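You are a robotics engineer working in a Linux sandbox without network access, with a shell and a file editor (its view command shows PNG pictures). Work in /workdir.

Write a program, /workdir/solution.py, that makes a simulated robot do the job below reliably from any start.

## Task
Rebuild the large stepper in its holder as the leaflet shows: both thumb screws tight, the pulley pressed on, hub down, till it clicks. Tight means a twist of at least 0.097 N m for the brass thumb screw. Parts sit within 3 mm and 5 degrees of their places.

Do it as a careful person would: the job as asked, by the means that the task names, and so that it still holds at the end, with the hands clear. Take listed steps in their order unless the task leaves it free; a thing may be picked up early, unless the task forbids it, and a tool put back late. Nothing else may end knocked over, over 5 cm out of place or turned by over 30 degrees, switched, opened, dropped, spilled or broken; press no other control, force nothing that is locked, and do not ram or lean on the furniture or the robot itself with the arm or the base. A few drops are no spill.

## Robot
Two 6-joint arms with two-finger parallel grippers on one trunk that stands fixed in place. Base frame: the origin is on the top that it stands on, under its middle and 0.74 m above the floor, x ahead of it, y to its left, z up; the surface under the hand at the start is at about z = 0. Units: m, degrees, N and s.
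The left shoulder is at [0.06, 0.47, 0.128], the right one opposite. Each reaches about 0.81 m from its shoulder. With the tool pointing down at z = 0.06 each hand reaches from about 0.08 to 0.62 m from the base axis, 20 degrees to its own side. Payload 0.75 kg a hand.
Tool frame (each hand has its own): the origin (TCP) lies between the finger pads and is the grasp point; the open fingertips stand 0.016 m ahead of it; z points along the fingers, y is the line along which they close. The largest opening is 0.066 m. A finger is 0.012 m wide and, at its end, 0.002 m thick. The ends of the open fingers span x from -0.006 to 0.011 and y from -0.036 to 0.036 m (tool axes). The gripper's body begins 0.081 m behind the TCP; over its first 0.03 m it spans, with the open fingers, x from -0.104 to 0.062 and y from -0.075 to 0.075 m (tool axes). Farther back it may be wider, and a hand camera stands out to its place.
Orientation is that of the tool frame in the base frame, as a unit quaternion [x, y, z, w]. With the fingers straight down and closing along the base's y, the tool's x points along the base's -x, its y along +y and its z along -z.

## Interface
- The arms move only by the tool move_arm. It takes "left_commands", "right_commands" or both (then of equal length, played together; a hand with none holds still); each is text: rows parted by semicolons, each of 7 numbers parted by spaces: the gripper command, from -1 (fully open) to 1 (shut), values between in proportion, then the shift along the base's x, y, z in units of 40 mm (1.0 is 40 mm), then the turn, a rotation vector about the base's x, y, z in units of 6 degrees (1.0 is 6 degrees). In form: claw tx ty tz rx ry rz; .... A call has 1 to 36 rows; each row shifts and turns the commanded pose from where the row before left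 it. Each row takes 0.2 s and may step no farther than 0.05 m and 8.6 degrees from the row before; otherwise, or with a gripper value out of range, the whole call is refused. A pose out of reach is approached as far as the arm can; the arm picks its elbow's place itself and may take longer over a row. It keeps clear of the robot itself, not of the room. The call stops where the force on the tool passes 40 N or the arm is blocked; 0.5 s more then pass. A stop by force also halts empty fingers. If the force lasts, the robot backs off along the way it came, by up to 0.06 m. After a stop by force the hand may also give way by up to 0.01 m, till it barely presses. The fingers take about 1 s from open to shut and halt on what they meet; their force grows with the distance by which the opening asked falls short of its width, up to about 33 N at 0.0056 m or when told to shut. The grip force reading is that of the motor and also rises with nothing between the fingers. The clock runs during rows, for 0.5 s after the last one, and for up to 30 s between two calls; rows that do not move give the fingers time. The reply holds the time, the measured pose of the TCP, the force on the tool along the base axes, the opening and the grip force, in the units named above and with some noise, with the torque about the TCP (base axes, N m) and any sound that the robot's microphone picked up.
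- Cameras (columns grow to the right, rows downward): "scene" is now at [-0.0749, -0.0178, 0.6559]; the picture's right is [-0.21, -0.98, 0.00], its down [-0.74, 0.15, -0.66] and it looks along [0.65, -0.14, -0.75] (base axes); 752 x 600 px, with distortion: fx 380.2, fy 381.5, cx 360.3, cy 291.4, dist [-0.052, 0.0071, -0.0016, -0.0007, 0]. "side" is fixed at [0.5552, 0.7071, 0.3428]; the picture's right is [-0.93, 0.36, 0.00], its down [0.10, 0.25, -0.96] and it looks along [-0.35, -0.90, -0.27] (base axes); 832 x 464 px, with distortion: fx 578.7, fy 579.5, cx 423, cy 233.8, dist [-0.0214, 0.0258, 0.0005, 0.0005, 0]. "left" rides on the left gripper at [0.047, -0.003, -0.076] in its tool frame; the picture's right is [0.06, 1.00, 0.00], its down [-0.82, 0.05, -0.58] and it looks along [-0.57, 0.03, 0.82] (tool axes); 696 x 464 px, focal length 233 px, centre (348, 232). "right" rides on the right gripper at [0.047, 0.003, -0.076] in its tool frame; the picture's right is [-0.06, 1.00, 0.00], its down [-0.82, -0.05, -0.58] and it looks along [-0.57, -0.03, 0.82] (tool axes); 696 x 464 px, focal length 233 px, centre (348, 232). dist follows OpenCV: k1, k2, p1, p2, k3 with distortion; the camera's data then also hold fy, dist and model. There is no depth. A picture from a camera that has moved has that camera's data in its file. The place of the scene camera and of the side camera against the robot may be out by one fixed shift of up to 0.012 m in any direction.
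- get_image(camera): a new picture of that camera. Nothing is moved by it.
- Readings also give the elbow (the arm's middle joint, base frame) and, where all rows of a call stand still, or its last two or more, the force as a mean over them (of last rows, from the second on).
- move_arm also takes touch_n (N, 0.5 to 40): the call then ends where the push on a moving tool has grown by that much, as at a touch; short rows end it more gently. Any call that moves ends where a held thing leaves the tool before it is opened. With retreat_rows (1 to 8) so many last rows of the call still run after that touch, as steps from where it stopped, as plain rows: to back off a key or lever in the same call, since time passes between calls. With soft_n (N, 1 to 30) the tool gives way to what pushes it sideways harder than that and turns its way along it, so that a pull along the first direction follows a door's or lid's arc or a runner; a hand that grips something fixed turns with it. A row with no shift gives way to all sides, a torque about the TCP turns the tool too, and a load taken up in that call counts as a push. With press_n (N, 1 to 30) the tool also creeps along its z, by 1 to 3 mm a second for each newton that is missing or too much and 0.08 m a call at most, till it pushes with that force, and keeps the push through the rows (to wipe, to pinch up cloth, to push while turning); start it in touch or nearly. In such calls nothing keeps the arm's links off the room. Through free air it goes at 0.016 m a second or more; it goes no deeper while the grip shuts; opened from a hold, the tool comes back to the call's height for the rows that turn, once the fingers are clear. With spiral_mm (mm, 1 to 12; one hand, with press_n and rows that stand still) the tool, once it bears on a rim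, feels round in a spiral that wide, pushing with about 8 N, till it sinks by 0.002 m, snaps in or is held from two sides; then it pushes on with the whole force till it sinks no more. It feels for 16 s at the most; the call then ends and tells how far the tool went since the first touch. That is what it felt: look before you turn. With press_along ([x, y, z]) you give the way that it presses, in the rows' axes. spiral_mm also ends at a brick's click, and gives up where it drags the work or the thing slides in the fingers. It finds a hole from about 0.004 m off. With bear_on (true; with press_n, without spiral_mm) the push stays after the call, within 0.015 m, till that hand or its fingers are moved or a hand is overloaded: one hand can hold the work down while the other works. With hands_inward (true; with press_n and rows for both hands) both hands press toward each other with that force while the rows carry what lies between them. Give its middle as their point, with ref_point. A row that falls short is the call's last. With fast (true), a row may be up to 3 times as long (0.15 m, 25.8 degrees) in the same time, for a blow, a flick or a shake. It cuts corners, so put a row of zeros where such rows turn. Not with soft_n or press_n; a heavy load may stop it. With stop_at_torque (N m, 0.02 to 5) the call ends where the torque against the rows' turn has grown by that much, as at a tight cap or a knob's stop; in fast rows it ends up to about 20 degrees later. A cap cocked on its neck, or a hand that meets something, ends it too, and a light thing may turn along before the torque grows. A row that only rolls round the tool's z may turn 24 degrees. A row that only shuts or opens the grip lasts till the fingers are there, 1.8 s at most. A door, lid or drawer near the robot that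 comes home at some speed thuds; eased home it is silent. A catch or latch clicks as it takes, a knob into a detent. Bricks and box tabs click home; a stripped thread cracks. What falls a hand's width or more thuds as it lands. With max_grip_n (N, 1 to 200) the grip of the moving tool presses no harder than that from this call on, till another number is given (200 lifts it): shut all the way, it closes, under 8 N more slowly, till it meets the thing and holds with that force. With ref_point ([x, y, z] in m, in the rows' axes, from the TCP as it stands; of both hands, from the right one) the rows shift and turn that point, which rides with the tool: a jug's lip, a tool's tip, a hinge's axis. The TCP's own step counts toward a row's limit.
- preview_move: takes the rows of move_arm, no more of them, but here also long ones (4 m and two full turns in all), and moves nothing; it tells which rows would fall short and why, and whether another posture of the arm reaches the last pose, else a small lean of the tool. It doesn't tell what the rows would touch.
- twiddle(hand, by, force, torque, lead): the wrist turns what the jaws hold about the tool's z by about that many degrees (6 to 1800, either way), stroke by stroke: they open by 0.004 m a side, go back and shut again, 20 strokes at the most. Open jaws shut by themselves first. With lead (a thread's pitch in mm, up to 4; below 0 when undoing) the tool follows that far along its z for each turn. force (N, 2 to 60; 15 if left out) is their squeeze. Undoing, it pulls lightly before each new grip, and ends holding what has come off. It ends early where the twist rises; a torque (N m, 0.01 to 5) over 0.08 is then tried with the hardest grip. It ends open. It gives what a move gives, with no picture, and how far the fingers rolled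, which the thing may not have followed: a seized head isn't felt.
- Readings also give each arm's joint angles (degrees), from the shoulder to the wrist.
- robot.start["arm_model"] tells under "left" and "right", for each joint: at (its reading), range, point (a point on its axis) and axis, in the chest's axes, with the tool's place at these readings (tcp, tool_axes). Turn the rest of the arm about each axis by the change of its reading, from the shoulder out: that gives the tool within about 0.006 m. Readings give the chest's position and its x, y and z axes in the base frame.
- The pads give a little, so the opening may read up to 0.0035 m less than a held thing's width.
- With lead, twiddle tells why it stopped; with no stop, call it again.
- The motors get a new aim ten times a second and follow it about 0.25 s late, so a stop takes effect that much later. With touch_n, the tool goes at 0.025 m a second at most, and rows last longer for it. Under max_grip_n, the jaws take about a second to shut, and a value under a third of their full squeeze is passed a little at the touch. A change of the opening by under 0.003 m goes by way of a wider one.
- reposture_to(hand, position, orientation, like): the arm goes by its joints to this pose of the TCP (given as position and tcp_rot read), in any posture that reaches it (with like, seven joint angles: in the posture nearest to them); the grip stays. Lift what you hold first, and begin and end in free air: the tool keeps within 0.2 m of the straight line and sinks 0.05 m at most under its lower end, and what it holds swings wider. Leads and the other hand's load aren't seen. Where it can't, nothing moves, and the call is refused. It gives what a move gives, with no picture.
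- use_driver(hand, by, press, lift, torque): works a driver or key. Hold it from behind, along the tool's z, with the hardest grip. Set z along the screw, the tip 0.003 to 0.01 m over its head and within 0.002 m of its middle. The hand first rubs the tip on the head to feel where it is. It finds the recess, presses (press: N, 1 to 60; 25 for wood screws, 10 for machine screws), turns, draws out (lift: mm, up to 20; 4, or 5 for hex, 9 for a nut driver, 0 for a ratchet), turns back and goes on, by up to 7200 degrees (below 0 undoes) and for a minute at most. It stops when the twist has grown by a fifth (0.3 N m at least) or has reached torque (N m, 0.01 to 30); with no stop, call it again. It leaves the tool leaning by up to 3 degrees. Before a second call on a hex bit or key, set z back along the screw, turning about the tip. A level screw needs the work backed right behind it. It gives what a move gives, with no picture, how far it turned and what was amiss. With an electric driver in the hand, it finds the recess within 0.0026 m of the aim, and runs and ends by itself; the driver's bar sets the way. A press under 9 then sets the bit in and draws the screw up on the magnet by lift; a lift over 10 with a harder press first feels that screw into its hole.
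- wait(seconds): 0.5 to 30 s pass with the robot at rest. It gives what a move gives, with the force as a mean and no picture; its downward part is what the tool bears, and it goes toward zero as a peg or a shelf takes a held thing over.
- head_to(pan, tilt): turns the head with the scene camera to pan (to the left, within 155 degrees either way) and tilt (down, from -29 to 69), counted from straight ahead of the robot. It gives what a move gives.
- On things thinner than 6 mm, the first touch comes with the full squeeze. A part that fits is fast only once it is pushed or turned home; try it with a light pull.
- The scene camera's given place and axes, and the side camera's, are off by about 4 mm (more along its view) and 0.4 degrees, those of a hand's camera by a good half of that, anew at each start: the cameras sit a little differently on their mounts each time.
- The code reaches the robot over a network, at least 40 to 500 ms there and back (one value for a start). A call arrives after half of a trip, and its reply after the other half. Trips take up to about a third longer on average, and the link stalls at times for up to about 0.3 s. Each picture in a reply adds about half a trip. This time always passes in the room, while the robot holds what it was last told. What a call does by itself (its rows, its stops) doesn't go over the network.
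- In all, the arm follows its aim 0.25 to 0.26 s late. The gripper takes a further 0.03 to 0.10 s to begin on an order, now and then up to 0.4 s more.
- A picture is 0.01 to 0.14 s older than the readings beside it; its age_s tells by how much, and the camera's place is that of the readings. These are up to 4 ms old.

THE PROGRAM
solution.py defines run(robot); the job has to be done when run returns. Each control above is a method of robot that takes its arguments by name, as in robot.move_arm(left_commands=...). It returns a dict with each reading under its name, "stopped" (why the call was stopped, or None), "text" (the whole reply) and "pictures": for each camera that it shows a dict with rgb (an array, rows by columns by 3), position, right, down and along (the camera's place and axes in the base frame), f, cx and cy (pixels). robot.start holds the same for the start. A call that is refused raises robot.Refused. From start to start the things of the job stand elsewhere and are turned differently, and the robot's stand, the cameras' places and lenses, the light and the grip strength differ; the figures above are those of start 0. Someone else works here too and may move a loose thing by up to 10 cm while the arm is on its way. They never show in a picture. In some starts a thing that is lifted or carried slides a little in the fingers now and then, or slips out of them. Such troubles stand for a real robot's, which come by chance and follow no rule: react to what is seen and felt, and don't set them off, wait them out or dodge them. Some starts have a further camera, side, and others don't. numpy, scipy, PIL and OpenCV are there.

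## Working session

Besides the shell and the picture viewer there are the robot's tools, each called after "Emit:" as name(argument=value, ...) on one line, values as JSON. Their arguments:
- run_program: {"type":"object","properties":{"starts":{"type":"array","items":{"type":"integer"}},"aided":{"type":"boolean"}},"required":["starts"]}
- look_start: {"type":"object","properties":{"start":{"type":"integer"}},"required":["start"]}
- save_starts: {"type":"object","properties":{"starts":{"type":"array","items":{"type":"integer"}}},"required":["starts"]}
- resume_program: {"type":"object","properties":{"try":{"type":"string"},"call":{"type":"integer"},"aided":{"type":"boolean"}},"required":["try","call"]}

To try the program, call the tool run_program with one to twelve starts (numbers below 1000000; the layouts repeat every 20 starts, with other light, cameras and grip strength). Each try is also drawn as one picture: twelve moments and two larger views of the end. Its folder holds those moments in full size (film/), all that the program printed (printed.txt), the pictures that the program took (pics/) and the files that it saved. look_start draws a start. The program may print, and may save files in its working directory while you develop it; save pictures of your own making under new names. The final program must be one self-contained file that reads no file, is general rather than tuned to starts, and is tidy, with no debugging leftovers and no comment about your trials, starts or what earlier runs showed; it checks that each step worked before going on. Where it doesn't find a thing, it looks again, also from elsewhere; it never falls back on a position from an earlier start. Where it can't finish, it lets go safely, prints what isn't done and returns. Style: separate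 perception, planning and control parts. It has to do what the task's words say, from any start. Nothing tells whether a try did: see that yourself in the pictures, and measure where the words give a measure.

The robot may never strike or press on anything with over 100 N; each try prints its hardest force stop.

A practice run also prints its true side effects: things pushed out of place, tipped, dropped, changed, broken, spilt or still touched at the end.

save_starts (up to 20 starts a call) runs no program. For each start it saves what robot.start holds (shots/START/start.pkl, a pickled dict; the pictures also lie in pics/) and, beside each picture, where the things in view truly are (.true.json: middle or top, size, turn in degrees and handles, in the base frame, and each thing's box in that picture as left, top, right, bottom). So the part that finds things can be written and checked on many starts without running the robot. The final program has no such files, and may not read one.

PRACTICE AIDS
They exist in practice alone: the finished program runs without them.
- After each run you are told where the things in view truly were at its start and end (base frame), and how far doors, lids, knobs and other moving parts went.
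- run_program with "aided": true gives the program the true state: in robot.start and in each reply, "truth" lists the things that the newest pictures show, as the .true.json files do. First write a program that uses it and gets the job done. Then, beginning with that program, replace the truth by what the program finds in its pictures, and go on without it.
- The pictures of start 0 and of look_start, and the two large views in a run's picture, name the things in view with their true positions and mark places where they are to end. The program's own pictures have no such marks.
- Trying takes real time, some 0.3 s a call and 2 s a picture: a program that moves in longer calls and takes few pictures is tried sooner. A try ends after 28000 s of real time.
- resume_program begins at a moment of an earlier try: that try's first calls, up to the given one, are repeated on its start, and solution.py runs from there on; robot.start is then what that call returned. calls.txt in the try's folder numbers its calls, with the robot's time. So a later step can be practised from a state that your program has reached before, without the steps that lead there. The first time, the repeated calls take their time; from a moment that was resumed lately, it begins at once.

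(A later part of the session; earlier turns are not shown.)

```bash
cd /workdir && ls -la . src dev && wc -l src/*.py
```

```text
.:
total 120
drwxr-xr-x  9 agent agent  4096 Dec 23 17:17 .
drwxr-xr-x 22 root  root   4096 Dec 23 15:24 ..
-rw-r--r--  1 agent agent   604 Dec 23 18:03 build.py
drwxr-xr-x  3 agent agent  4096 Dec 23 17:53 dev
drwxr-xr-x  2 agent agent  4096 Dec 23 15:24 pics
drwxr-xr-x 13 agent agent  4096 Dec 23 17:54 runs
drwxr-xr-x 22 agent agent  4096 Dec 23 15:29 shots
-rw-r--r--  1 agent agent 75091 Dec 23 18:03 solution.py
drwxr-xr-x  2 agent agent  4096 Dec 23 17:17 src
drwxr-xr-x  3 agent agent  4096 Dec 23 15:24 start0
drwxr-xr-x  2 agent agent  4096 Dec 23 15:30 v

dev:
total 956
drwxr-xr-x 3 agent agent   4096 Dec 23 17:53 .
drwxr-xr-x 9 agent agent   4096 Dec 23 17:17 ..
drwxr-xr-x 2 agent agent   4096 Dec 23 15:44 __pycache__
-rw-r--r-- 1 agent agent   2479 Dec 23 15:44 base.py
-rw-r--r-- 1 agent agent   6351 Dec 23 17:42 bundle.py
-rw-r--r-- 1 agent agent    461 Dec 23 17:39 creep.py
-rw-r--r-- 1 agent agent 845405 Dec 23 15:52 err.pkl
-rw-r--r-- 1 agent agent    749 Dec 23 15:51 err.py
-rw-r--r-- 1 agent agent   2045 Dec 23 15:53 err2.py
-rw-r--r-- 1 agent agent   1263 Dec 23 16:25 fing.py
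-rw-r--r-- 1 agent agent   2246 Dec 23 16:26 fing2.py
-rw-r--r-- 1 agent agent   2633 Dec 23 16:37 fing3.py
-rw-r--r-- 1 agent agent   3033 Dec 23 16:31 fit3.py
-rw-r--r-- 1 agent agent   6064 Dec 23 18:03 hooks.py
-rw-r--r-- 1 agent agent    699 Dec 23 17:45 jit.py
-rw-r--r-- 1 agent agent   1124 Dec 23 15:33 kin.py
-rw-r--r-- 1 agent agent   2017 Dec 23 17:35 lagfit.py
-rw-r--r-- 1 agent agent   2991 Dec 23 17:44 lagfit2.py
-rw-r--r-- 1 agent agent   2648 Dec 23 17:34 lib.py
-rw-r--r-- 1 agent agent    585 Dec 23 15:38 mont.py
-rw-r--r-- 1 agent agent   1025 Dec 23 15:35 ov0.py
-rw-r--r-- 1 agent agent   1034 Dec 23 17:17 plantest.py
-rw-r--r-- 1 agent agent   1099 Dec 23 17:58 quant.py
-rw-r--r-- 1 agent agent   1119 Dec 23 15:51 ramp.py
-rw-r--r-- 1 agent agent   1213 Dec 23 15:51 ramp2.py
-rw-r--r-- 1 agent agent   5595 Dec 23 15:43 shapefit.py
-rw-r--r-- 1 agent agent    403 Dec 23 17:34 show.py
-rw-r--r-- 1 agent agent    528 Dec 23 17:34 tau.py
-rw-r--r-- 1 agent agent   1334 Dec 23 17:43 tau2.py
-rw-r--r-- 1 agent agent   1042 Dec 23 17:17 truth_survey.py

src:
total 92
drwxr-xr-x 2 agent agent  4096 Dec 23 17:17 .
drwxr-xr-x 9 agent agent  4096 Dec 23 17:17 ..
-rw-r--r-- 1 agent agent  2452 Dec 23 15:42 a_geometry.py
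-rw-r--r-- 1 agent agent 10624 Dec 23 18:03 b_shapes.py
-rw-r--r-- 1 agent agent  2681 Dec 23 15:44 c_kinematics.py
-rw-r--r-- 1 agent agent 10754 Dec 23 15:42 d_edges.py
-rw-r--r-- 1 agent agent  7329 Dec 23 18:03 e_belief.py
-rw-r--r-- 1 agent agent  5565 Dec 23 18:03 f_eyes.py
-rw-r--r-- 1 agent agent  8667 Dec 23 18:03 g_planning.py
-rw-r--r-- 1 agent agent  8358 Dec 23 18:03 h_control.py
-rw-r--r-- 1 agent agent 11555 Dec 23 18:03 j_job.py
   97 src/a_geometry.py
  230 src/b_shapes.py
   48 src/c_kinematics.py
  205 src/d_edges.py
  175 src/e_belief.py
  111 src/f_eyes.py
  184 src/g_planning.py
  160 src/h_control.py
  250 src/j_job.py
 1460 total
```

```bash
cd /workdir && cat src/a_geometry.py src/b_shapes.py src/c_kinematics.py
```

```text
import itertools
from dataclasses import dataclass, field

import cv2
import numpy as np
from scipy.spatial import ConvexHull, cKDTree
from scipy.spatial.transform import Rotation

# =============================================================================
# Geometry. A pose is a 4x4 matrix; a twist is (shift in m, turn in rad).
# =============================================================================
MM = 1e-3
DEG = np.pi / 180
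X, Y, Z = np.eye(3)


def pose(at=(0, 0, 0), axes=None):
    T = np.eye(4)
    T[:3, 3] = at
    if axes is not None:
        T[:3, :3] = axes
    return T


def turn(vector):
    """The pose that turns about the origin by a rotation vector."""
    return pose(axes=cv2.Rodrigues(np.asarray(vector, float))[0])


def inverse(T):
    return pose(-T[:3, :3].T @ T[:3, 3], T[:3, :3].T)


def carry(T, points):
    return np.asarray(points) @ T[:3, :3].T + T[:3, 3]


def rotation_vector(R):
    return Rotation.from_matrix(R[:3, :3]).as_rotvec()


def from_twist(twist):
    return pose(twist[:3]) @ turn(twist[3:])


def to_twist(T):
    return np.r_[T[:3, 3], rotation_vector(T)]


def cross_matrix(v):
    return np.array([[0, -v[2], v[1]], [v[2], 0, -v[0]], [-v[1], v[0], 0]])


def adjoint(T):
    """Maps a twist given in the frame T to the same twist in T's parent frame."""
    R = T[:3, :3]
    return np.block([[R, cross_matrix(T[:3, 3]) @ R], [np.zeros((3, 3)), R]])


def spread(shift_mm, turn_deg):
    """Covariance of a twist, from standard deviations (one number or three each)."""
    return np.diag(np.r_[np.ones(3) * shift_mm * MM, np.ones(3) * turn_deg * DEG] ** 2)


def unit(v):
    return np.asarray(v) / max(np.linalg.norm(v), 1e-12)


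def angle_between(a, b):
    return np.arccos(np.clip(unit(a) @ unit(b), -1, 1))


def swing(a, b):
    """The shortest turn that takes direction a to direction b."""
    return turn(unit(np.cross(a, b)) * angle_between(a, b))


def yaw_of(T):
    return np.arctan2(T[1, 0] - T[0, 1], T[0, 0] + T[1, 1])


def tilt_of(T):
    return angle_between(T[:3, 2], Z)


def wrap(angle, period=2 * np.pi):
    return (angle + period / 2) % period - period / 2


def standing(x, y, z, yaw=0.0):
    return pose((x, y, z)) @ turn(Z * yaw)


def blend(A, B, share):
    """The pose that share of the straight way from A to B."""
    spin = turn(rotation_vector(B @ inverse(A)) * share)
    return pose(A[:3, 3] + share * (B[:3, 3] - A[:3, 3]), (spin @ A)[:3, :3])


# =============================================================================
# Shapes of the things. Sizes are written in mm; z is a part's axis, from its foot.
# =============================================================================
def circle(radius, centre=(0, 0), count=40):
    """An outline: points, counter-clockwise, and their outward normals."""
    a = (np.arange(count) + 0.5) * 2 * np.pi / count
    normals = np.c_[np.cos(a), np.sin(a)]
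    return normals * radius + centre, normals


def rectangle(width, depth, corner=0.0, centre=(0, 0), count=14):
    points, normals = [], []
    half = np.array([width, depth]) / 2 - corner
    for side in range(4):
        normal = np.round([np.cos(side * np.pi / 2), np.sin(side * np.pi / 2)])
        along = np.array([-normal[1], normal[0]])
        for s in (np.arange(count) + 0.5) * 2 / count - 1:
            points.append((normal + along * s) * half + normal * corner)
            normals.append(normal)
        for a in np.array([15, 45, 75] if corner else []) * DEG:
            outward = normal * np.cos(a) + along * np.sin(a)
            points.append((normal + along) * half + outward * corner)
            normals.append(outward)
    return np.array(points) + centre, np.array(normals)


@dataclass
class Edges:
    """Points on the edges that a camera should see, in a shape's frame."""
    points: np.ndarray
    tangents: np.ndarray
    outward: np.ndarray     # for the rim of a dark hole the way out of it, else zero
    weights: np.ndarray
    curve: np.ndarray       # which edge each point belongs to

    def __getitem__(self, keep):
        return Edges(*(values[keep] for values in vars(self).values()))


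class Shape:
    """A rigid thing made of convex bodies, with the edges that show in pictures."""

    def __init__(self):
        self.curves, self.walls, self.blocks, self.skin = [], [], [], []

    def line(self, start, end, count=12, weight=1.0):
        start, end = np.array(start) * MM, np.array(end) * MM
        points = start + np.outer((np.arange(count) + 0.5) / count, end - start)
        self.curves.append((points, np.tile(unit(end - start), (count, 1)), 0 * points, np.full(count, weight)))

    def rim(self, outline, z, weight=1.0, dark=False):
        points, normals = outline
        zero = np.zeros(len(points))
        self.curves.append((np.c_[points, zero + z] * MM, np.c_[-normals[:, 1], normals[:, 0], zero],
                            np.c_[normals, zero] * dark, zero + weight))

    def solid(self, corners, faces=None):
        """A convex body that hides what is behind it."""
        corners = np.array(corners) * MM
        faces = ConvexHull(corners).equations[:, :3] if faces is None else faces
        faces = np.unique(np.round(faces, 3), axis=0)
        self.blocks.append(np.c_[faces, (corners @ faces.T).max(axis=0)])
        self.skin.append(corners)

    def block(self, outline, low, high):
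        points, normals = outline
        self.solid(np.vstack([np.c_[points, np.full(len(points), z)] for z in (low, high)]),
                   np.vstack([np.c_[normals, np.zeros(len(normals))], Z, -Z]))

    def prism(self, outline, low, high, top=1.0, foot=1.0, wall=1.0):
        """A block with its upper rim, lower rim and sides as edges of the given weights."""
        self.block(outline, low, high)
        for z, weight in ((high, top), (low, foot)):
            if weight:
                self.rim(outline, z, weight)
        if wall:
            count = int(np.clip((high - low) / 2, 3, 16))
            heights = low + (high - low) * (np.arange(count) + 0.5) / count
            self.walls.append((outline[0] * MM, outline[1], heights * MM, wall))

    def edges(self, eye):
        """All edges as seen from the point eye, the outlines of round sides included."""
        curves = list(self.curves)
        for points, normals, heights, weight in self.walls:
            facing = ((eye[:2] - points) * normals).sum(axis=1)
            following = np.roll(facing, -1)
            for side in (facing > 0) & (following <= 0), (facing <= 0) & (following > 0):
                i = int(np.argmax(side))
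                share = facing[i] / (facing[i] - following[i]) if side[i] else 0.0
                foot = points[i] + share * (points[(i + 1) % len(points)] - points[i])
                line = np.c_[np.tile(foot, (len(heights), 1)), heights]
                curves.append((line, np.tile(Z, (len(heights), 1)), 0 * line, np.full(len(heights), weight * side[i])))
        numbers = np.repeat(np.arange(len(curves)), [len(c[0]) for c in curves])
        return Edges(*(np.concatenate(column) for column in zip(*curves)), numbers)

    def hides(self, points, eye, margin):
        """Which points lie behind the shape, grown by margin, as seen from eye."""
        hidden = np.zeros(len(points), bool)
        for planes in self.blocks:
            near = planes[:, :3] @ eye - planes[:, 3] - margin
            far = points @ planes[:, :3].T - planes[:, 3] - margin
            crossing = near / np.where(np.abs(near - far) < 1e-12, 1e-12, near - far)
            enter = np.where(near > 0, np.where(far < 0, crossing, 2.0), 0.0).max(axis=1)
            leave = np.where((near <= 0) & (far > 0), crossing, 1.0).min(axis=1)
            hidden |= enter < leave
        return hidden


MOTOR_WIDTH = 56.4
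SCREW_HOLES = ((21.65, 21.65), (-21.65, -21.65))
FINGERTIP = 16.7    # ahead of the TCP
FULL_OPENING = 66 * MM


def holder_shape():
    shape = Shape()
    plate, top, outer, inner, chamfer, gap = 12, 16.6, 36.1, 29.3, 30.3, 11.1
    shape.prism(rectangle(130, 110, 4.6, count=22), 0, plate - 0.2, foot=0.5, wall=0)
    wall, middle, stub = outer - inner, (outer + inner) / 2, (outer + gap) / 2
    for width, depth, centre in ((wall, 2 * outer, (middle, 0)), (wall, 2 * outer, (-middle, 0)),
                                 (2 * outer, wall, (0, middle)), (outer - gap, wall, (stub, -middle)),
                                 (outer - gap, wall, (-stub, -middle))):
        shape.block(rectangle(width, depth, centre=centre, count=2), plate, top)
    for half, z, weight in ((outer, top, 1), (outer, plate, 1), (inner, plate, 1), (chamfer, top, 0.5)):
        corners = [(gap, -half), (half, -half), (half, half), (-half, half), (-half, -half), (-gap, -half)]
        for a, b, count in zip(corners, corners[1:], (6, 18, 18, 18, 6)):
            shape.line((*a, z), (*b, z), count, weight)
    for x, z in itertools.product((gap, -gap), (plate, top)):
        shape.line((x, -inner, z), (x, -outer, z), 2, 0.5)
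    return shape


def housing_shape(low, high):
    """The square body that both caps and the stator have, with its two screw holes."""
    shape = Shape()
    shape.prism(rectangle(MOTOR_WIDTH, MOTOR_WIDTH, 5), low, high, foot=0.6)
    for hole in SCREW_HOLES:
        shape.rim(circle(2.85, hole, 16), high, 2, dark=True)
    return shape


def rear_cap_shape():
    shape = housing_shape(0, 16)
    for radius, z, weight in ((24.7, 17.6, 0.5), (21, 18.6, 0.5), (13.3, 16, 1)):
        shape.rim(circle(radius), z, weight)
    shape.prism(rectangle(18.2, 7, centre=(0, -MOTOR_WIDTH / 2 - 3.5), count=5), 3.6, 9.5, top=2, foot=0.5, wall=0)
    return shape


def stator_shape():
    shape = housing_shape(0.3, 40)
    shape.rim(circle(25), 40)
    return shape


def front_cap_shape():
    shape = housing_shape(2.5, 18.4)
    shape.prism(circle(19), 18.4, 20.15, top=0.7, foot=0, wall=0)
    shape.rim(circle(5.65, count=20), 20.15, dark=True)
    return shape


def rotor_shape():
    shape = Shape()
    for radius, low, high in ((12.8, 0, 8), (16, 13.9, 44.3), (12.8, 48.7, 56.5), (5.15, 56.5, 67.7), (3.15, 67.7, 85)):
        shape.prism(circle(radius, count=32 if radius > 6 else 12), low, high)
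    return shape


def pulley_shape():
    shape = Shape()
    shape.prism(circle(11), 0, 9)
    shape.prism(circle(9.6), 9, 18, top=0, foot=0, wall=0.3)
    shape.prism(circle(11), 18, 19, foot=0, wall=0)
    shape.rim(circle(3.4, count=20), 19, dark=True)
    return shape


def screw_shape():
    shape = Shape()
    shape.prism(circle(2.45, count=12), 0, 34, top=0, foot=0.5)
    shape.prism(circle(2.45, count=12), 34, 65, top=0, foot=0)
    shape.prism(circle(7.4, count=24), 65, 79)
    return shape


def finger_section(opening, side, back):
    """The corners (mm, tool frame) of a finger's cross-section, that far back from its tip."""
    across = opening / MM / 2 + np.array([0.101 * back - 0.12, 0.473 * back + 1.38])
    return np.array([(x, side * y, FINGERTIP - back) for x in (-1.77 - 0.362 * back, 8.15 + 0.19 * back) for y in across])


def fingers_shape(opening):
    shape = Shape()
    for side in (1, -1):
        far_inner, far_outer, near_inner, near_outer = np.moveaxis(
            [finger_section(opening, side, back) for back in (0, 3, 30, 55, 75)], 1, 0)
        shape.line(far_inner[0], near_inner[0] - X, 8, 2)
        shape.line(far_inner[1], far_inner[3], 30)
        shape.line(near_outer[1], near_outer[2], 24)
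        shape.solid(np.vstack([finger_section(opening, side, back) for back in (0, 62)]))
        root = finger_section(opening, side, 75)
        shape.solid([(x, y, z) for x in (-30, 33) for y in root[:2, 1] for z in (-47, -80)])
    return shape


@dataclass(frozen=True, eq=False)
class Kind:
    """What is known of a sort of part beforehand. Lengths in mm."""
    name: str
    shape: Shape
    height: float
    symmetry: int           # how many times it looks the same in one turn; 0 for a round part
    seat: float = 0.0       # how high its foot lies in the finished motor, over the holder's foot
    gates: tuple = ()       # the heights over its seat at which it has to enter something
    play: float = 0.0       # how far off the middle of its seat it may sit
    width: float = 0.0      # across which the fingers take it
    grip: tuple = ()        # the lowest and highest point of the side that the fingers take
    mass: float = 0.0       # kg, roughly


HOLDER = Kind("holder", holder_shape(), 17, 1)
REAR_CAP = Kind("rear end cap", rear_cap_shape(), 18.5, 1, 12, (4.8,), 0.7, MOTOR_WIDTH, (7.5, 16), 0.09)
STATOR = Kind("stator", stator_shape(), 40, 2, 28, (2.5,), 0.2, MOTOR_WIDTH, (24, 40), 0.48)
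ROTOR = Kind("rotor", rotor_shape(), 85, 0, 21, (47, 30.6, 7), 0.2, 10.2, (59.5, 67.5), 0.18)
FRONT_CAP = Kind("front end cap", front_cap_shape(), 20, 2, 65.5, (40.5, 12, 2.5), 0.2, MOTOR_WIDTH, (8, 18), 0.09)
SCREW = Kind("thumb screw", screw_shape(), 79, 0, 19, (65, 49, 9), 0.3, 14.8, (69, 79), 0.03)
PULLEY = Kind("pulley", pulley_shape(), 19, 0, 88.7, (17.3,), 0.1, 22, (4, 19), 0.02)


# =============================================================================
# Kinematics. Joints: base, shoulder, elbow, forearm roll, wrist pitch, wrist roll.
# =============================================================================
class Linkage:
    """One arm's links, taken from the robot's own model. Both arms count their turns alike."""

    def __init__(self, model, chest):
        points = np.array(model["point"])
        self.shoulder = points[1] + chest
        upper, fore = points[3] - points[1], points[5] - points[3]
        self.upper, self.fore = np.linalg.norm(upper), np.linalg.norm(fore)
        self.hand = np.linalg.norm(np.array(model["tcp"]) - points[5])
        outward = unit(fore * [1, 1, 0])
        self.crank = np.arctan2(upper @ outward, upper[2]) - model["at"][1] * DEG
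        self.limits = np.array(model["range"])[[0, 1, 3, 4, 5, 6]] * DEG

    def frames(self, q):
        """The tool's pose, each joint's axis and a point on each."""
        base = turn(Z * q[0])[:3, :3]
        lean = q[1] + self.crank
        elbow = self.shoulder + base @ np.array([np.sin(lean), 0, np.cos(lean)]) * self.upper
        fore = base @ (turn(Y * (q[1] + q[2])) @ turn(Z * q[3]))[:3, :3]
        wrist = elbow + fore[:, 2] * self.fore
        tool = fore @ (turn(Y * q[4]) @ turn(Z * q[5]))[:3, :3]
        axes = np.array([Z, base[:, 1], base[:, 1], fore[:, 2], fore[:, 1], tool[:, 2]])
        points = np.array([self.shoulder, self.shoulder, elbow, wrist, wrist, wrist])
        return pose(wrist + tool[:, 2] * self.hand, tool), axes, points

    def forward(self, q):
        return self.frames(q)[0]

    def jacobian(self, q):
        """The tool's twist, in its own frame, for a turn of each joint."""
        T, axes, points = self.frames(q)
        return np.hstack([np.cross(axes, T[:3, 3] - points) @ T[:3, :3], axes @ T[:3, :3]]).T

    def solve(self, T):
        """Joint angles for a pose with the elbow up and the wrist bent down. Out of reach: the arm stretched."""
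        x, y, z = T[:3, 3] - T[:3, 2] * self.hand - self.shoulder
        heading, out = np.arctan2(y, x), np.hypot(x, y)
        cosine = (out ** 2 + z ** 2 - self.upper ** 2 - self.fore ** 2) / (2 * self.upper * self.fore)
        bend = np.arccos(np.clip(cosine, -1, 1))
        lean = np.arctan2(out, z) - np.arctan2(self.fore * np.sin(bend), self.upper + self.fore * np.cos(bend))
        W = (turn(Z * heading) @ turn(Y * (lean + bend)))[:3, :3].T @ T[:3, :3]
        return np.array([heading, lean - self.crank, bend + self.crank, np.arctan2(W[1, 2], W[0, 2]),
                         np.arccos(np.clip(W[2, 2], -1, 1)), np.arctan2(W[2, 1], -W[2, 0])])
```

```bash
cd /workdir && cat src/d_edges.py src/e_belief.py src/f_eyes.py
```

```text
# =============================================================================
# Perception, part 1: fitting a shape's edges to a picture
# =============================================================================
class View:
    """A picture as a pinhole camera would take it. `place` is the camera's pose as given."""

    def __init__(self, picture):
        rgb = np.asarray(picture["rgb"])
        self.focal = float(picture["f"])
        self.centre = np.array([picture["cx"], picture["cy"]], float) - 0.5
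        if picture.get("dist") is not None:
            rgb = self._undistorted(rgb, picture)
        axes = np.array([picture["right"], picture["down"], picture["along"]]).T
        self.place = pose(picture["position"], Rotation.from_matrix(axes).as_matrix())
        self.rgb = rgb.astype(np.float32)
        grey = self.rgb.mean(axis=2)
        red, green, blue = np.moveaxis(self.rgb, 2, 0)
        colour = [cv2.GaussianBlur(c, (0, 0), 0.9) for c in ((red - blue) * 0.9, (green - (red + blue) / 2) * 0.9)]
        self.tones = np.dstack([cv2.GaussianBlur(grey, (0, 0), 0.6), *colour])
        grain = np.median(np.abs(cv2.Sobel(self.tones[..., 0], cv2.CV_32F, 1, 0) / 8))
        self.faint = 1.2 + 2.0 * grain      # the slope of an edge that counts for half
        self.size = np.array(grey.shape[::-1])

    def _undistorted(self, rgb, picture):
        given = np.array([[self.focal, 0, self.centre[0]], [0, picture.get("fy", self.focal), self.centre[1]], [0, 0, 1]])
        wanted = given.copy()
        wanted[1, 1] = self.focal
        maps = cv2.initUndistortRectifyMap(given, np.array(picture["dist"], float), None, wanted,
                                           rgb.shape[1::-1], cv2.CV_32FC1)
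        return cv2.remap(rgb, *maps, cv2.INTER_CUBIC, borderMode=cv2.BORDER_REPLICATE)

    def project(self, points):
        """Pixels of points given in the camera's frame."""
        points = np.asarray(points)
        return points[..., :2] / np.maximum(points[..., 2:], 1e-3) * self.focal + self.centre

    def ray(self, pixel):
        return unit(np.r_[(np.asarray(pixel) - self.centre) / self.focal, 1])

    def holds(self, pixels, border=3):
        return ((pixels > border) & (pixels < self.size - 1 - border)).all(axis=-1)

    def sample(self, image, pixels):
        pixels = pixels.astype(np.float32)
        return cv2.remap(image, pixels[..., 0], pixels[..., 1], cv2.INTER_LINEAR, borderMode=cv2.BORDER_REPLICATE)


@dataclass
class Trace:
    """The visible edges of a shape, drawn into a picture."""
    edges: Edges
    pixels: np.ndarray
    normals: np.ndarray     # across the edge, in the picture
    motion: np.ndarray      # pixels moved per twist of the shape, N x 2 x 6
    weights: np.ndarray
    dark: np.ndarray        # true where the picture must get brighter along the normal
    index: np.ndarray


def trace(view, shape, T, screens=()):
    """Draws a shape with pose T in the camera's frame; screens are (shape, pose, margin) that may hide it."""
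    eye = inverse(T)[:3, 3]
    edges = shape.edges(eye)
    points = carry(T, edges.points)
    keep = (edges.weights > 0) & (points[:, 2] > 0.02) & view.holds(view.project(points))
    keep[keep] = ~shape.hides(edges.points[keep], eye, -0.25 * MM)
    for screen, place, margin in screens:
        back = inverse(place)
        keep[keep] = ~screen.hides(carry(back, points[keep]), back[:3, 3], margin)
    edges, points = edges[keep], points[keep]
    lens = np.zeros((len(points), 2, 3))
    lens[:, 0, 0] = lens[:, 1, 1] = 1
    lens[:, :, 2] = -points[:, :2] / points[:, 2:]
    lens = lens * (view.focal / points[:, 2, None, None]) @ T[:3, :3]
    along = np.einsum("nij,nj->ni", lens, edges.tangents)
    stretch = np.linalg.norm(along, axis=1) + 1e-9
    normals = np.c_[along[:, 1], -along[:, 0]] / stretch[:, None]
    side = (np.einsum("nij,nj->ni", lens, edges.outward) * normals).sum(axis=1)
    normals[side < 0] *= -1
    motion = np.concatenate([lens, np.cross(edges.points[:, None], lens)], axis=2)
    pixels = view.project(points)
    weights = edges.weights * np.clip(2.5 * stretch * points[:, 2] / view.focal, 0, 1)
    return Trace(edges, pixels, normals, motion, weights * distinctness(pixels, normals, edges.curve),
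                 side != 0, np.flatnonzero(keep))


def distinctness(pixels, normals, curve):
    """Lowers the weight of points that crowd each other or lie next to another, parallel edge."""
    result = np.ones(len(pixels))
    if len(pixels) < 2:
        return result
    i, j = cKDTree(pixels).query_pairs(6.0, output_type="ndarray").T
    gap = pixels[j] - pixels[i]
    rival = ((curve[i] != curve[j]) & (np.abs((normals[i] * normals[j]).sum(axis=1)) > 0.9)
             & (np.abs((gap * normals[i]).sum(axis=1)) < 2.2))
    result[np.r_[i[rival], j[rival]]] = 0.25
    crowd = np.clip(1 - np.linalg.norm(gap, axis=1) / 3, 0, 1) * (curve[i] == curve[j])
    return result / (1 + np.bincount(np.r_[i, j], np.r_[crowd, crowd], len(pixels)))


def edge_candidates(view, drawn, reach, count=4):
    """The strongest steps of tone across each edge point: their offsets (px) and how sure each is."""
    offsets = np.arange(-reach - 1.0, reach + 1.01, 0.5)
    across = drawn.pixels[:, None] + offsets[None, :, None] * drawn.normals[:, None]
    sideways = drawn.normals[:, None, ::-1] * [1, -1]
    profile = sum(view.sample(view.tones, across + s * sideways) for s in (-1.0, 0.0, 1.0)) / 3
    slope = profile[:, 2:] - profile[:, :-2]
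    strength = np.linalg.norm(slope, axis=2)
    strength[drawn.dark] = np.maximum(slope[drawn.dark, :, 0], 0)
    before, here, after = strength[:, :-2], strength[:, 1:-1], strength[:, 2:]
    peak = (here > before) & (here >= after)
    found = offsets[2:-2] + 0.25 * (after - before) / np.maximum(2 * here - before - after, 1e-6) * peak
    sure = peak * here ** 2 / (here ** 2 + view.faint ** 2)
    sure *= np.sqrt(here / np.maximum(here.max(axis=1, keepdims=True), 1e-6))
    best = np.argsort(-sure, axis=1)[:, :count]
    return np.take_along_axis(found, best, 1), np.take_along_axis(sure, best, 1)


@dataclass
class Fit:
    """A shape's pose in the camera's frame, and how well the picture bears it out."""
    T: np.ndarray
    covariance: np.ndarray      # of a twist in the shape's frame, the prior included
    information: np.ndarray     # the picture's part alone
    support: float              # the share of the visible edges that the picture shows
    visible: float              # the weight of the visible edges
    surprise: float             # distance from the prior, in standard deviations
    pull: np.ndarray = field(default=None, repr=False)      # information times the picture's own offset from T


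EDGE_NOISE = 0.8    # px; more than the scatter, since neighbouring points err alike


def fit_edges(view, shape, prior, covariance, start=None, screens=(), reaches=(8, 4, 2.5)):
    """Refines a pose, from start, against the picture and a Gaussian prior."""
    T = prior if start is None else start
    stiffness = np.linalg.inv(covariance)
    information, pull, support, visible = np.zeros((6, 6)), np.zeros(6), 0.0, 0.0
    for reach in reaches:
        drawn = trace(view, shape, T, screens)
        if len(drawn.pixels) < 6:
            support = visible = 0.0
            break
        found, sure = edge_candidates(view, drawn, reach)
        J = np.einsum("ni,nij->nj", drawn.normals, drawn.motion)
        towards_prior = to_twist(inverse(T) @ prior)
        step = np.zeros(6)
        for width in np.geomspace(reach / 2, reach / 5, 7):
            closeness = sure * np.exp(-0.5 * ((found - (J @ step)[:, None]) / width) ** 2)
            share = closeness / (closeness.sum(axis=1, keepdims=True) + 0.25)
            weights = drawn.weights[:, None] * share / max(EDGE_NOISE, width) ** 2
            information = J.T @ (J * weights.sum(axis=1)[:, None])
            pull = J.T @ (weights * found).sum(axis=1)
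            step = np.linalg.solve(information + stiffness, pull + stiffness @ towards_prior)
        T = T @ from_twist(step)
        pull = pull - information @ step
        miss = found - (J @ step)[:, None]
        visible = drawn.weights.sum()
        support = drawn.weights @ (np.sqrt(sure) * np.exp(-0.5 * (miss / 0.7) ** 2)).max(axis=1) / visible
    offset = to_twist(inverse(prior) @ T)
    return Fit(T, np.linalg.inv(information + stiffness), information, support, visible,
               np.sqrt(offset @ stiffness @ offset), pull)


def slope_maps(view):
    """How sure an edge is at each pixel, for eight directions of its normal: any edge, and dark to bright."""
    if not hasattr(view, "slopes"):
        gx, gy = (cv2.Sobel(view.tones, cv2.CV_32F, *order) / 8 for order in ((1, 0), (0, 1)))
        xx, xy, yy = ((a * b).sum(axis=2) for a, b in ((gx, gx), (gx, gy), (gy, gy)))
        scale = xx + yy + np.float32(2 * view.faint) ** 2
        plain, rising = [], []
        for a in np.arange(8) * np.pi / 8:
            c, s = np.float32(np.cos(a)), np.float32(np.sin(a))
            power = c * c * xx + 2 * c * s * xy + s * s * yy
            plain.append(cv2.GaussianBlur((2 * power - xx - yy) / scale, (0, 0), 0.8))
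            rising.append(cv2.GaussianBlur((c * gx[..., 0] + s * gy[..., 0]) / np.sqrt(scale), (0, 0), 0.8))
        view.slopes = np.stack(plain + rising)
    return view.slopes


def search_shifts(view, shape, T, reach, screens=(), step_px=2.0):
    """Slides a shape across the line of sight by up to reach (m). Gives the best score and pose."""
    drawn = trace(view, shape, T, screens)
    if drawn.weights.sum() < 6:
        return 0.0, T
    chosen = np.flatnonzero(drawn.weights > 0.1)
    chosen = chosen[::len(chosen) // 160 + 1]
    sight = unit(T[:3, :3].T @ T[:3, 3])
    first = unit(np.cross(sight, Y if abs(sight[1]) < 0.9 else X))
    basis = np.array([first, np.cross(sight, first)])
    step = step_px * T[2, 3] / view.focal
    ticks = np.arange(-int(reach / step), int(reach / step) + 1) * step
    grid = np.stack(np.meshgrid(ticks, ticks), axis=-1).reshape(-1, 2)
    shifts = grid[np.linalg.norm(grid, axis=1) <= reach + 1e-9] @ basis
    spots = drawn.pixels[chosen, :, None] + drawn.motion[chosen, :, :3] @ shifts.T
    u, v = (np.clip(spots[:, k] + 0.5, 0, view.size[k] - 1).astype(np.int32) for k in (0, 1))
    direction = np.round(np.arctan2(*drawn.normals[chosen].T[::-1]) / (np.pi / 8)).astype(int) % 16
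    dark = drawn.dark[chosen]
    values = slope_maps(view)[(direction % 8 + 8 * dark)[:, None], v, u]
    weights = drawn.weights[chosen]
    scores = (weights * np.where(dark & (direction >= 8), -1, 1)) @ values / weights.sum()
    best = int(np.argmax(scores))
    return float(scores[best]), T @ pose(shifts[best])


# =============================================================================
# Perception, part 2: one Kalman filter for the arms' errors, the cameras and the things
# =============================================================================
@dataclass
class Estimate:
    """A pose, and its twist for each error of the filter's state."""
    T: np.ndarray
    J: np.ndarray

    def __matmul__(self, other):
        if isinstance(other, Estimate):
            return Estimate(self.T @ other.T, adjoint(inverse(other.T)) @ self.J + other.J)
        return Estimate(self.T @ other, adjoint(inverse(other)) @ self.J)

    def inverse(self):
        return Estimate(inverse(self.T), -adjoint(self.T) @ self.J)


class Belief:
    """Named states, each a pose or six joint offsets, with their joint covariance."""
    SIZE = 6 * 20

    def __init__(self):
        self.values, self.slots = {}, {}
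        self.P = np.zeros((self.SIZE, self.SIZE))

    def put(self, key, value, noise):
        """Sets a state. Given an Estimate, its error stays tied to the others."""
        slot = self.slots.setdefault(key, slice(6 * len(self.slots), 6 * len(self.slots) + 6))
        tied = isinstance(value, Estimate)
        change = np.eye(self.SIZE)
        change[slot] = value.J if tied else 0
        self.P = change @ self.P @ change.T
        self.P[slot, slot] += noise
        self.values[key] = value.T if tied else value

    def get(self, key):
        return Estimate(self.values[key], np.eye(self.SIZE)[self.slots[key]])

    def exact(self, T):
        return Estimate(T, np.zeros((6, self.SIZE)))

    def loosen(self, key, noise):
        self.P[self.slots[key], self.slots[key]] += noise

    def covariance(self, estimate):
        return estimate.J @ self.P @ estimate.J.T

    def update(self, estimate, T, information, floor=np.zeros((6, 6)), pull=np.zeros(6)):
        """Takes in that the estimate was measured as T; floor is an error that the measurement can't get under."""
        soften = np.linalg.inv(np.eye(6) + information @ floor)
        pull = soften @ (information @ to_twist(inverse(estimate.T) @ T) + pull)
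        information = soften @ information
        gain = self.P @ estimate.J.T @ np.linalg.inv(np.eye(6) + information @ self.covariance(estimate))
        step = gain @ pull
        self.P = self.P - gain @ information @ estimate.J @ self.P
        self.P = (self.P + self.P.T) / 2
        for key, slot in self.slots.items():
            value = self.values[key]
            self.values[key] = value + step[slot] if value.ndim == 1 else value @ from_twist(step[slot])


class Thing:
    """A part and where it is believed to be: on the table (no parent), in a hand or on another part."""

    def __init__(self, belief, kind):
        self.belief, self.kind = belief, kind
        self.parent = None
        self.identified = False     # a hand's camera has seen it closely, and which way round it stands

    @property
    def found(self):
        return self in self.belief.values

    @property
    def T(self):
        return self.estimate().T

    @property
    def held(self):
        return isinstance(self.parent, Hand)

    @property
    def seated(self):
        return isinstance(self.parent, Thing)

    def estimate(self):
        own = self.belief.get(self)
        return own if self.parent is None else self.parent.estimate() @ own

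    def set_loose(self, T, noise):
        self.parent, self.identified = None, False
        self.belief.put(self, T, noise)

    def attach(self, parent, noise):
        """From now on it moves with the parent."""
        estimate = self.estimate()
        self.belief.put(self, estimate if parent is None else parent.estimate().inverse() @ estimate, noise)
        self.parent = parent

    def freedom(self, shift_mm, turn_deg):
        """The covariance of a move of that size, in the ways that the thing can move where it is."""
        if self.held:
            tips = adjoint(inverse(self.T) @ self.parent.T @ pose(Z * FINGERTIP * MM))
            return tips @ spread(shift_mm * np.array([1, 0.3, 1]), turn_deg * np.array([0.4, 1, 0.4])) @ tips.T
        if self.seated:
            return spread(shift_mm * self.kind.play * np.array([0.3, 0.3, 0]), (0, 0, turn_deg))
        if self.kind is HOLDER:
            return spread((shift_mm, shift_mm, 0), (0, 0, turn_deg))
        return spread(shift_mm, turn_deg)

    def loosen(self, shift_mm, turn_deg):
        """Allows that it has moved."""
        self.belief.loosen(self, self.freedom(shift_mm, turn_deg))

    def relabel(self, T):
        """Moves its frame, as when it turns out to stand another way round."""
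        self.belief.put(self, self.belief.get(self) @ T, 0.0)


class Hand:
    """Where a hand and its camera truly are, for the joint angles that are read."""
    DRIFT = spread(0.9, 0.35)       # what the offsets don't explain
    DRIFT_SPAN = 30 * DEG           # the joints' travel over which that error is forgotten

    def __init__(self, belief, name, start):
        self.belief, self.name = belief, name
        self.linkage = Linkage(start["arm_model"][name], np.array(start["chest position"]))
        self.angles = self.linkage.solve(read_pose(start, name))
        self.opening = start[name + "_opening"]
        self.given_mount = inverse(read_pose(start, name)) @ View(start["pictures"][name]).place
        belief.put((name, "offsets"), np.zeros(6), np.diag(np.array([1.5, 1.0, 1.0, 3.0, 1.5, 3.0]) * DEG) ** 2)
        belief.put((name, "base"), np.eye(4), spread(3, 0.2))
        belief.put((name, "tip"), np.eye(4), spread(1, 0.3))
        belief.put((name, "drift"), np.eye(4), self.DRIFT)
        belief.put((name, "mount"), self.given_mount, spread(2, 0.2))

    def state(self, what):
        return self.belief.get((self.name, what))

    @property
    def T(self):
        return self.estimate().T

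    def estimate(self):
        offsets = self.state("offsets")
        angles = self.angles + offsets.T
        links = Estimate(self.linkage.forward(angles), self.linkage.jacobian(angles) @ offsets.J)
        return self.state("base") @ links @ self.state("tip") @ self.state("drift")

    def camera(self):
        return self.estimate() @ self.state("mount")

    def angles_for(self, T):
        """The joint angles that will be read when the tool truly is at T."""
        base, tip, drift, offsets = (self.belief.values[self.name, what] for what in ("base", "tip", "drift", "offsets"))
        return self.linkage.solve(inverse(base) @ T @ inverse(tip @ drift)) - offsets

    def pose_for(self, angles):
        base, tip, drift, offsets = (self.belief.values[self.name, what] for what in ("base", "tip", "drift", "offsets"))
        return base @ self.linkage.forward(angles + offsets) @ tip @ drift

    def note_reading(self, T):
        angles = self.linkage.solve(T)
        kept = np.exp(-np.linalg.norm(angles - self.angles) / self.DRIFT_SPAN)
        drift = self.state("drift")
        self.belief.put((self.name, "drift"), Estimate(blend(np.eye(4), drift.T, kept), drift.J * kept),
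                        self.DRIFT * (1 - kept ** 2) + spread(0.1, 0.04))
        self.angles = angles


def read_pose(reply, name):
    return pose(reply[name + "_position"], Rotation.from_quat(reply[name + "_tcp_rot"]).as_matrix())


# =============================================================================
# Perception, part 3: following the things with the hands' cameras
# =============================================================================
FIT_FLOOR = spread(0.15, 0.15)      # no fit is trusted more than this


def merit(fit):
    return fit.support * min(1.0, fit.visible / 20) - 0.004 * fit.surprise ** 2


def locate(view, shape, prior, covariance, screens, leans=(np.zeros(3),)):
    """The best fit of a shape anywhere that the prior allows."""
    corners = np.vstack(shape.skin)
    size = np.linalg.norm(corners, axis=1).max()
    across = np.eye(3) - np.outer(*[unit(prior[:3, :3].T @ prior[:3, 3])] * 2)
    reach = 3 * np.sqrt(np.linalg.eigvalsh(across @ covariance[:3, :3] @ across)[-1])
    spin = 2.5 * np.sqrt(covariance[5, 5])
    pixel = np.linalg.norm(prior[:3, 3]) / view.focal
    if reach + spin * size < 4 * pixel:
        return fit_edges(view, shape, prior, covariance, screens=screens, reaches=(5, 3, 2.5))
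    step = 5 * pixel / size
    yaws = np.arange(-int(spin / step), int(spin / step) + 1) * step
    found = [search_shifts(view, shape, prior @ turn(lean) @ turn(Z * yaw), reach, screens)
             for yaw in yaws for lean in leans]
    starts = [prior] + [T for _, T in sorted(found, key=lambda entry: -entry[0])[:2 + len(leans) // 4]]
    return max((fit_edges(view, shape, prior, covariance, start, screens) for start in starts), key=merit)


class Eyes:
    """Takes pictures with the hands' cameras and brings the belief up to date."""
    CONVINCING = 0.55

    def __init__(self, robot, belief, things):
        self.robot, self.belief, self.things = robot, belief, things

    def picture(self, hand):
        view = View(self.robot.get_image(camera=hand.name)["pictures"][hand.name])
        hand.note_reading(view.place @ inverse(hand.given_mount))
        return view

    def calibrate_mount(self, view, hand):
        """Finds how the camera sits on the hand from where the fingers show."""
        seen = hand.state("mount").inverse()
        fit = fit_edges(view, fingers_shape(hand.opening), seen.T, self.belief.covariance(seen), reaches=(14, 8, 4, 2.5))
        if fit.support > 0.75:
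            self.belief.update(seen, fit.T, fit.information, spread(0.1, 0.05), fit.pull)
        return fit.support > 0.75

    def screens(self, hand, thing):
        """What may hide a thing: the fingers and the things next to it."""
        to_camera = inverse(hand.camera().T)
        near = [other for other in self.things if other is not thing and other.found
                and np.linalg.norm(other.T[:3, 3] - thing.T[:3, 3]) < 0.12]
        return [(fingers_shape(hand.opening), to_camera @ hand.T, 0.8 * MM)] + [
            (other.kind.shape, to_camera @ other.T, 0.0 if other.parent or other.kind is HOLDER else 1 * MM)
            for other in near]

    def fit(self, view, hand, thing, doubt=0.0, relabel=np.eye(4), **options):
        seen = hand.camera().inverse() @ thing.estimate() @ relabel
        return locate(view, thing.kind.shape, seen.T, self.belief.covariance(seen) + FIT_FLOOR + doubt,
                      self.screens(hand, thing), **options)

    def accept(self, hand, thing, fit):
        if merit(fit) < self.CONVINCING:
            return False
        self.belief.update(hand.camera().inverse() @ thing.estimate(), fit.T, fit.information, FIT_FLOOR, fit.pull)
        return True

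    def measure(self, view, hand, thing):
        """Finds a thing where it should be; failing that, a little way off."""
        fit = self.fit(view, hand, thing)
        if merit(fit) < 0.7 and fit.visible > 25:
            wider = self.fit(view, hand, thing, thing.freedom(4, 5))
            if merit(wider) > max(merit(fit) + 0.12, self.CONVINCING + 0.05) and wider.visible > 25:
                thing.loosen(4, 5)
                fit = wider
        return self.accept(hand, thing, fit)

    def look(self, hand, things):
        """One picture. Gives those of the things that it shows."""
        view = self.picture(hand)
        return [thing for thing in things if self.measure(view, hand, thing)]

    def identify(self, hand, thing):
        """The first close look: which way round does the thing stand, and does it lean?"""
        view = self.picture(hand)
        symmetry = thing.kind.symmetry
        labels = [turn(Z * quarter * np.pi / 2) for quarter in range(4 // symmetry if symmetry else 1)]
        ring = [12 * DEG * np.array([np.cos(a), np.sin(a), 0]) for a in np.arange(8) * np.pi / 4]
        for leans in [np.zeros(3)], ring:
            fits = [self.fit(view, hand, thing, relabel=label, leans=leans) for label in labels]
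            order = np.argsort([-merit(fit) for fit in fits])
            if merit(fits[order[0]]) > 0.7 or not symmetry:
                break
        best = fits[order[0]]
        if merit(best) < self.CONVINCING:
            return False
        thing.relabel(labels[order[0]])
        self.accept(hand, thing, best)
        thing.identified = len(fits) == 1 or merit(best) > merit(fits[order[1]]) + 0.02
        return True

    def assume_level(self, thing):
        """If a thing seems to stand level, on the table or on a board, it does."""
        T = thing.T
        sigma = np.sqrt(np.diag(self.belief.covariance(thing.estimate())))
        if tilt_of(T) < 2 * DEG + 2 * sigma[3:5].max() < 7 * DEG:
            level = standing(*T[:3, 3], yaw_of(T))
            self.belief.update(thing.estimate(), level, np.diag([0, 0, 0, 1, 1, 0]) / (0.25 * DEG) ** 2)
```

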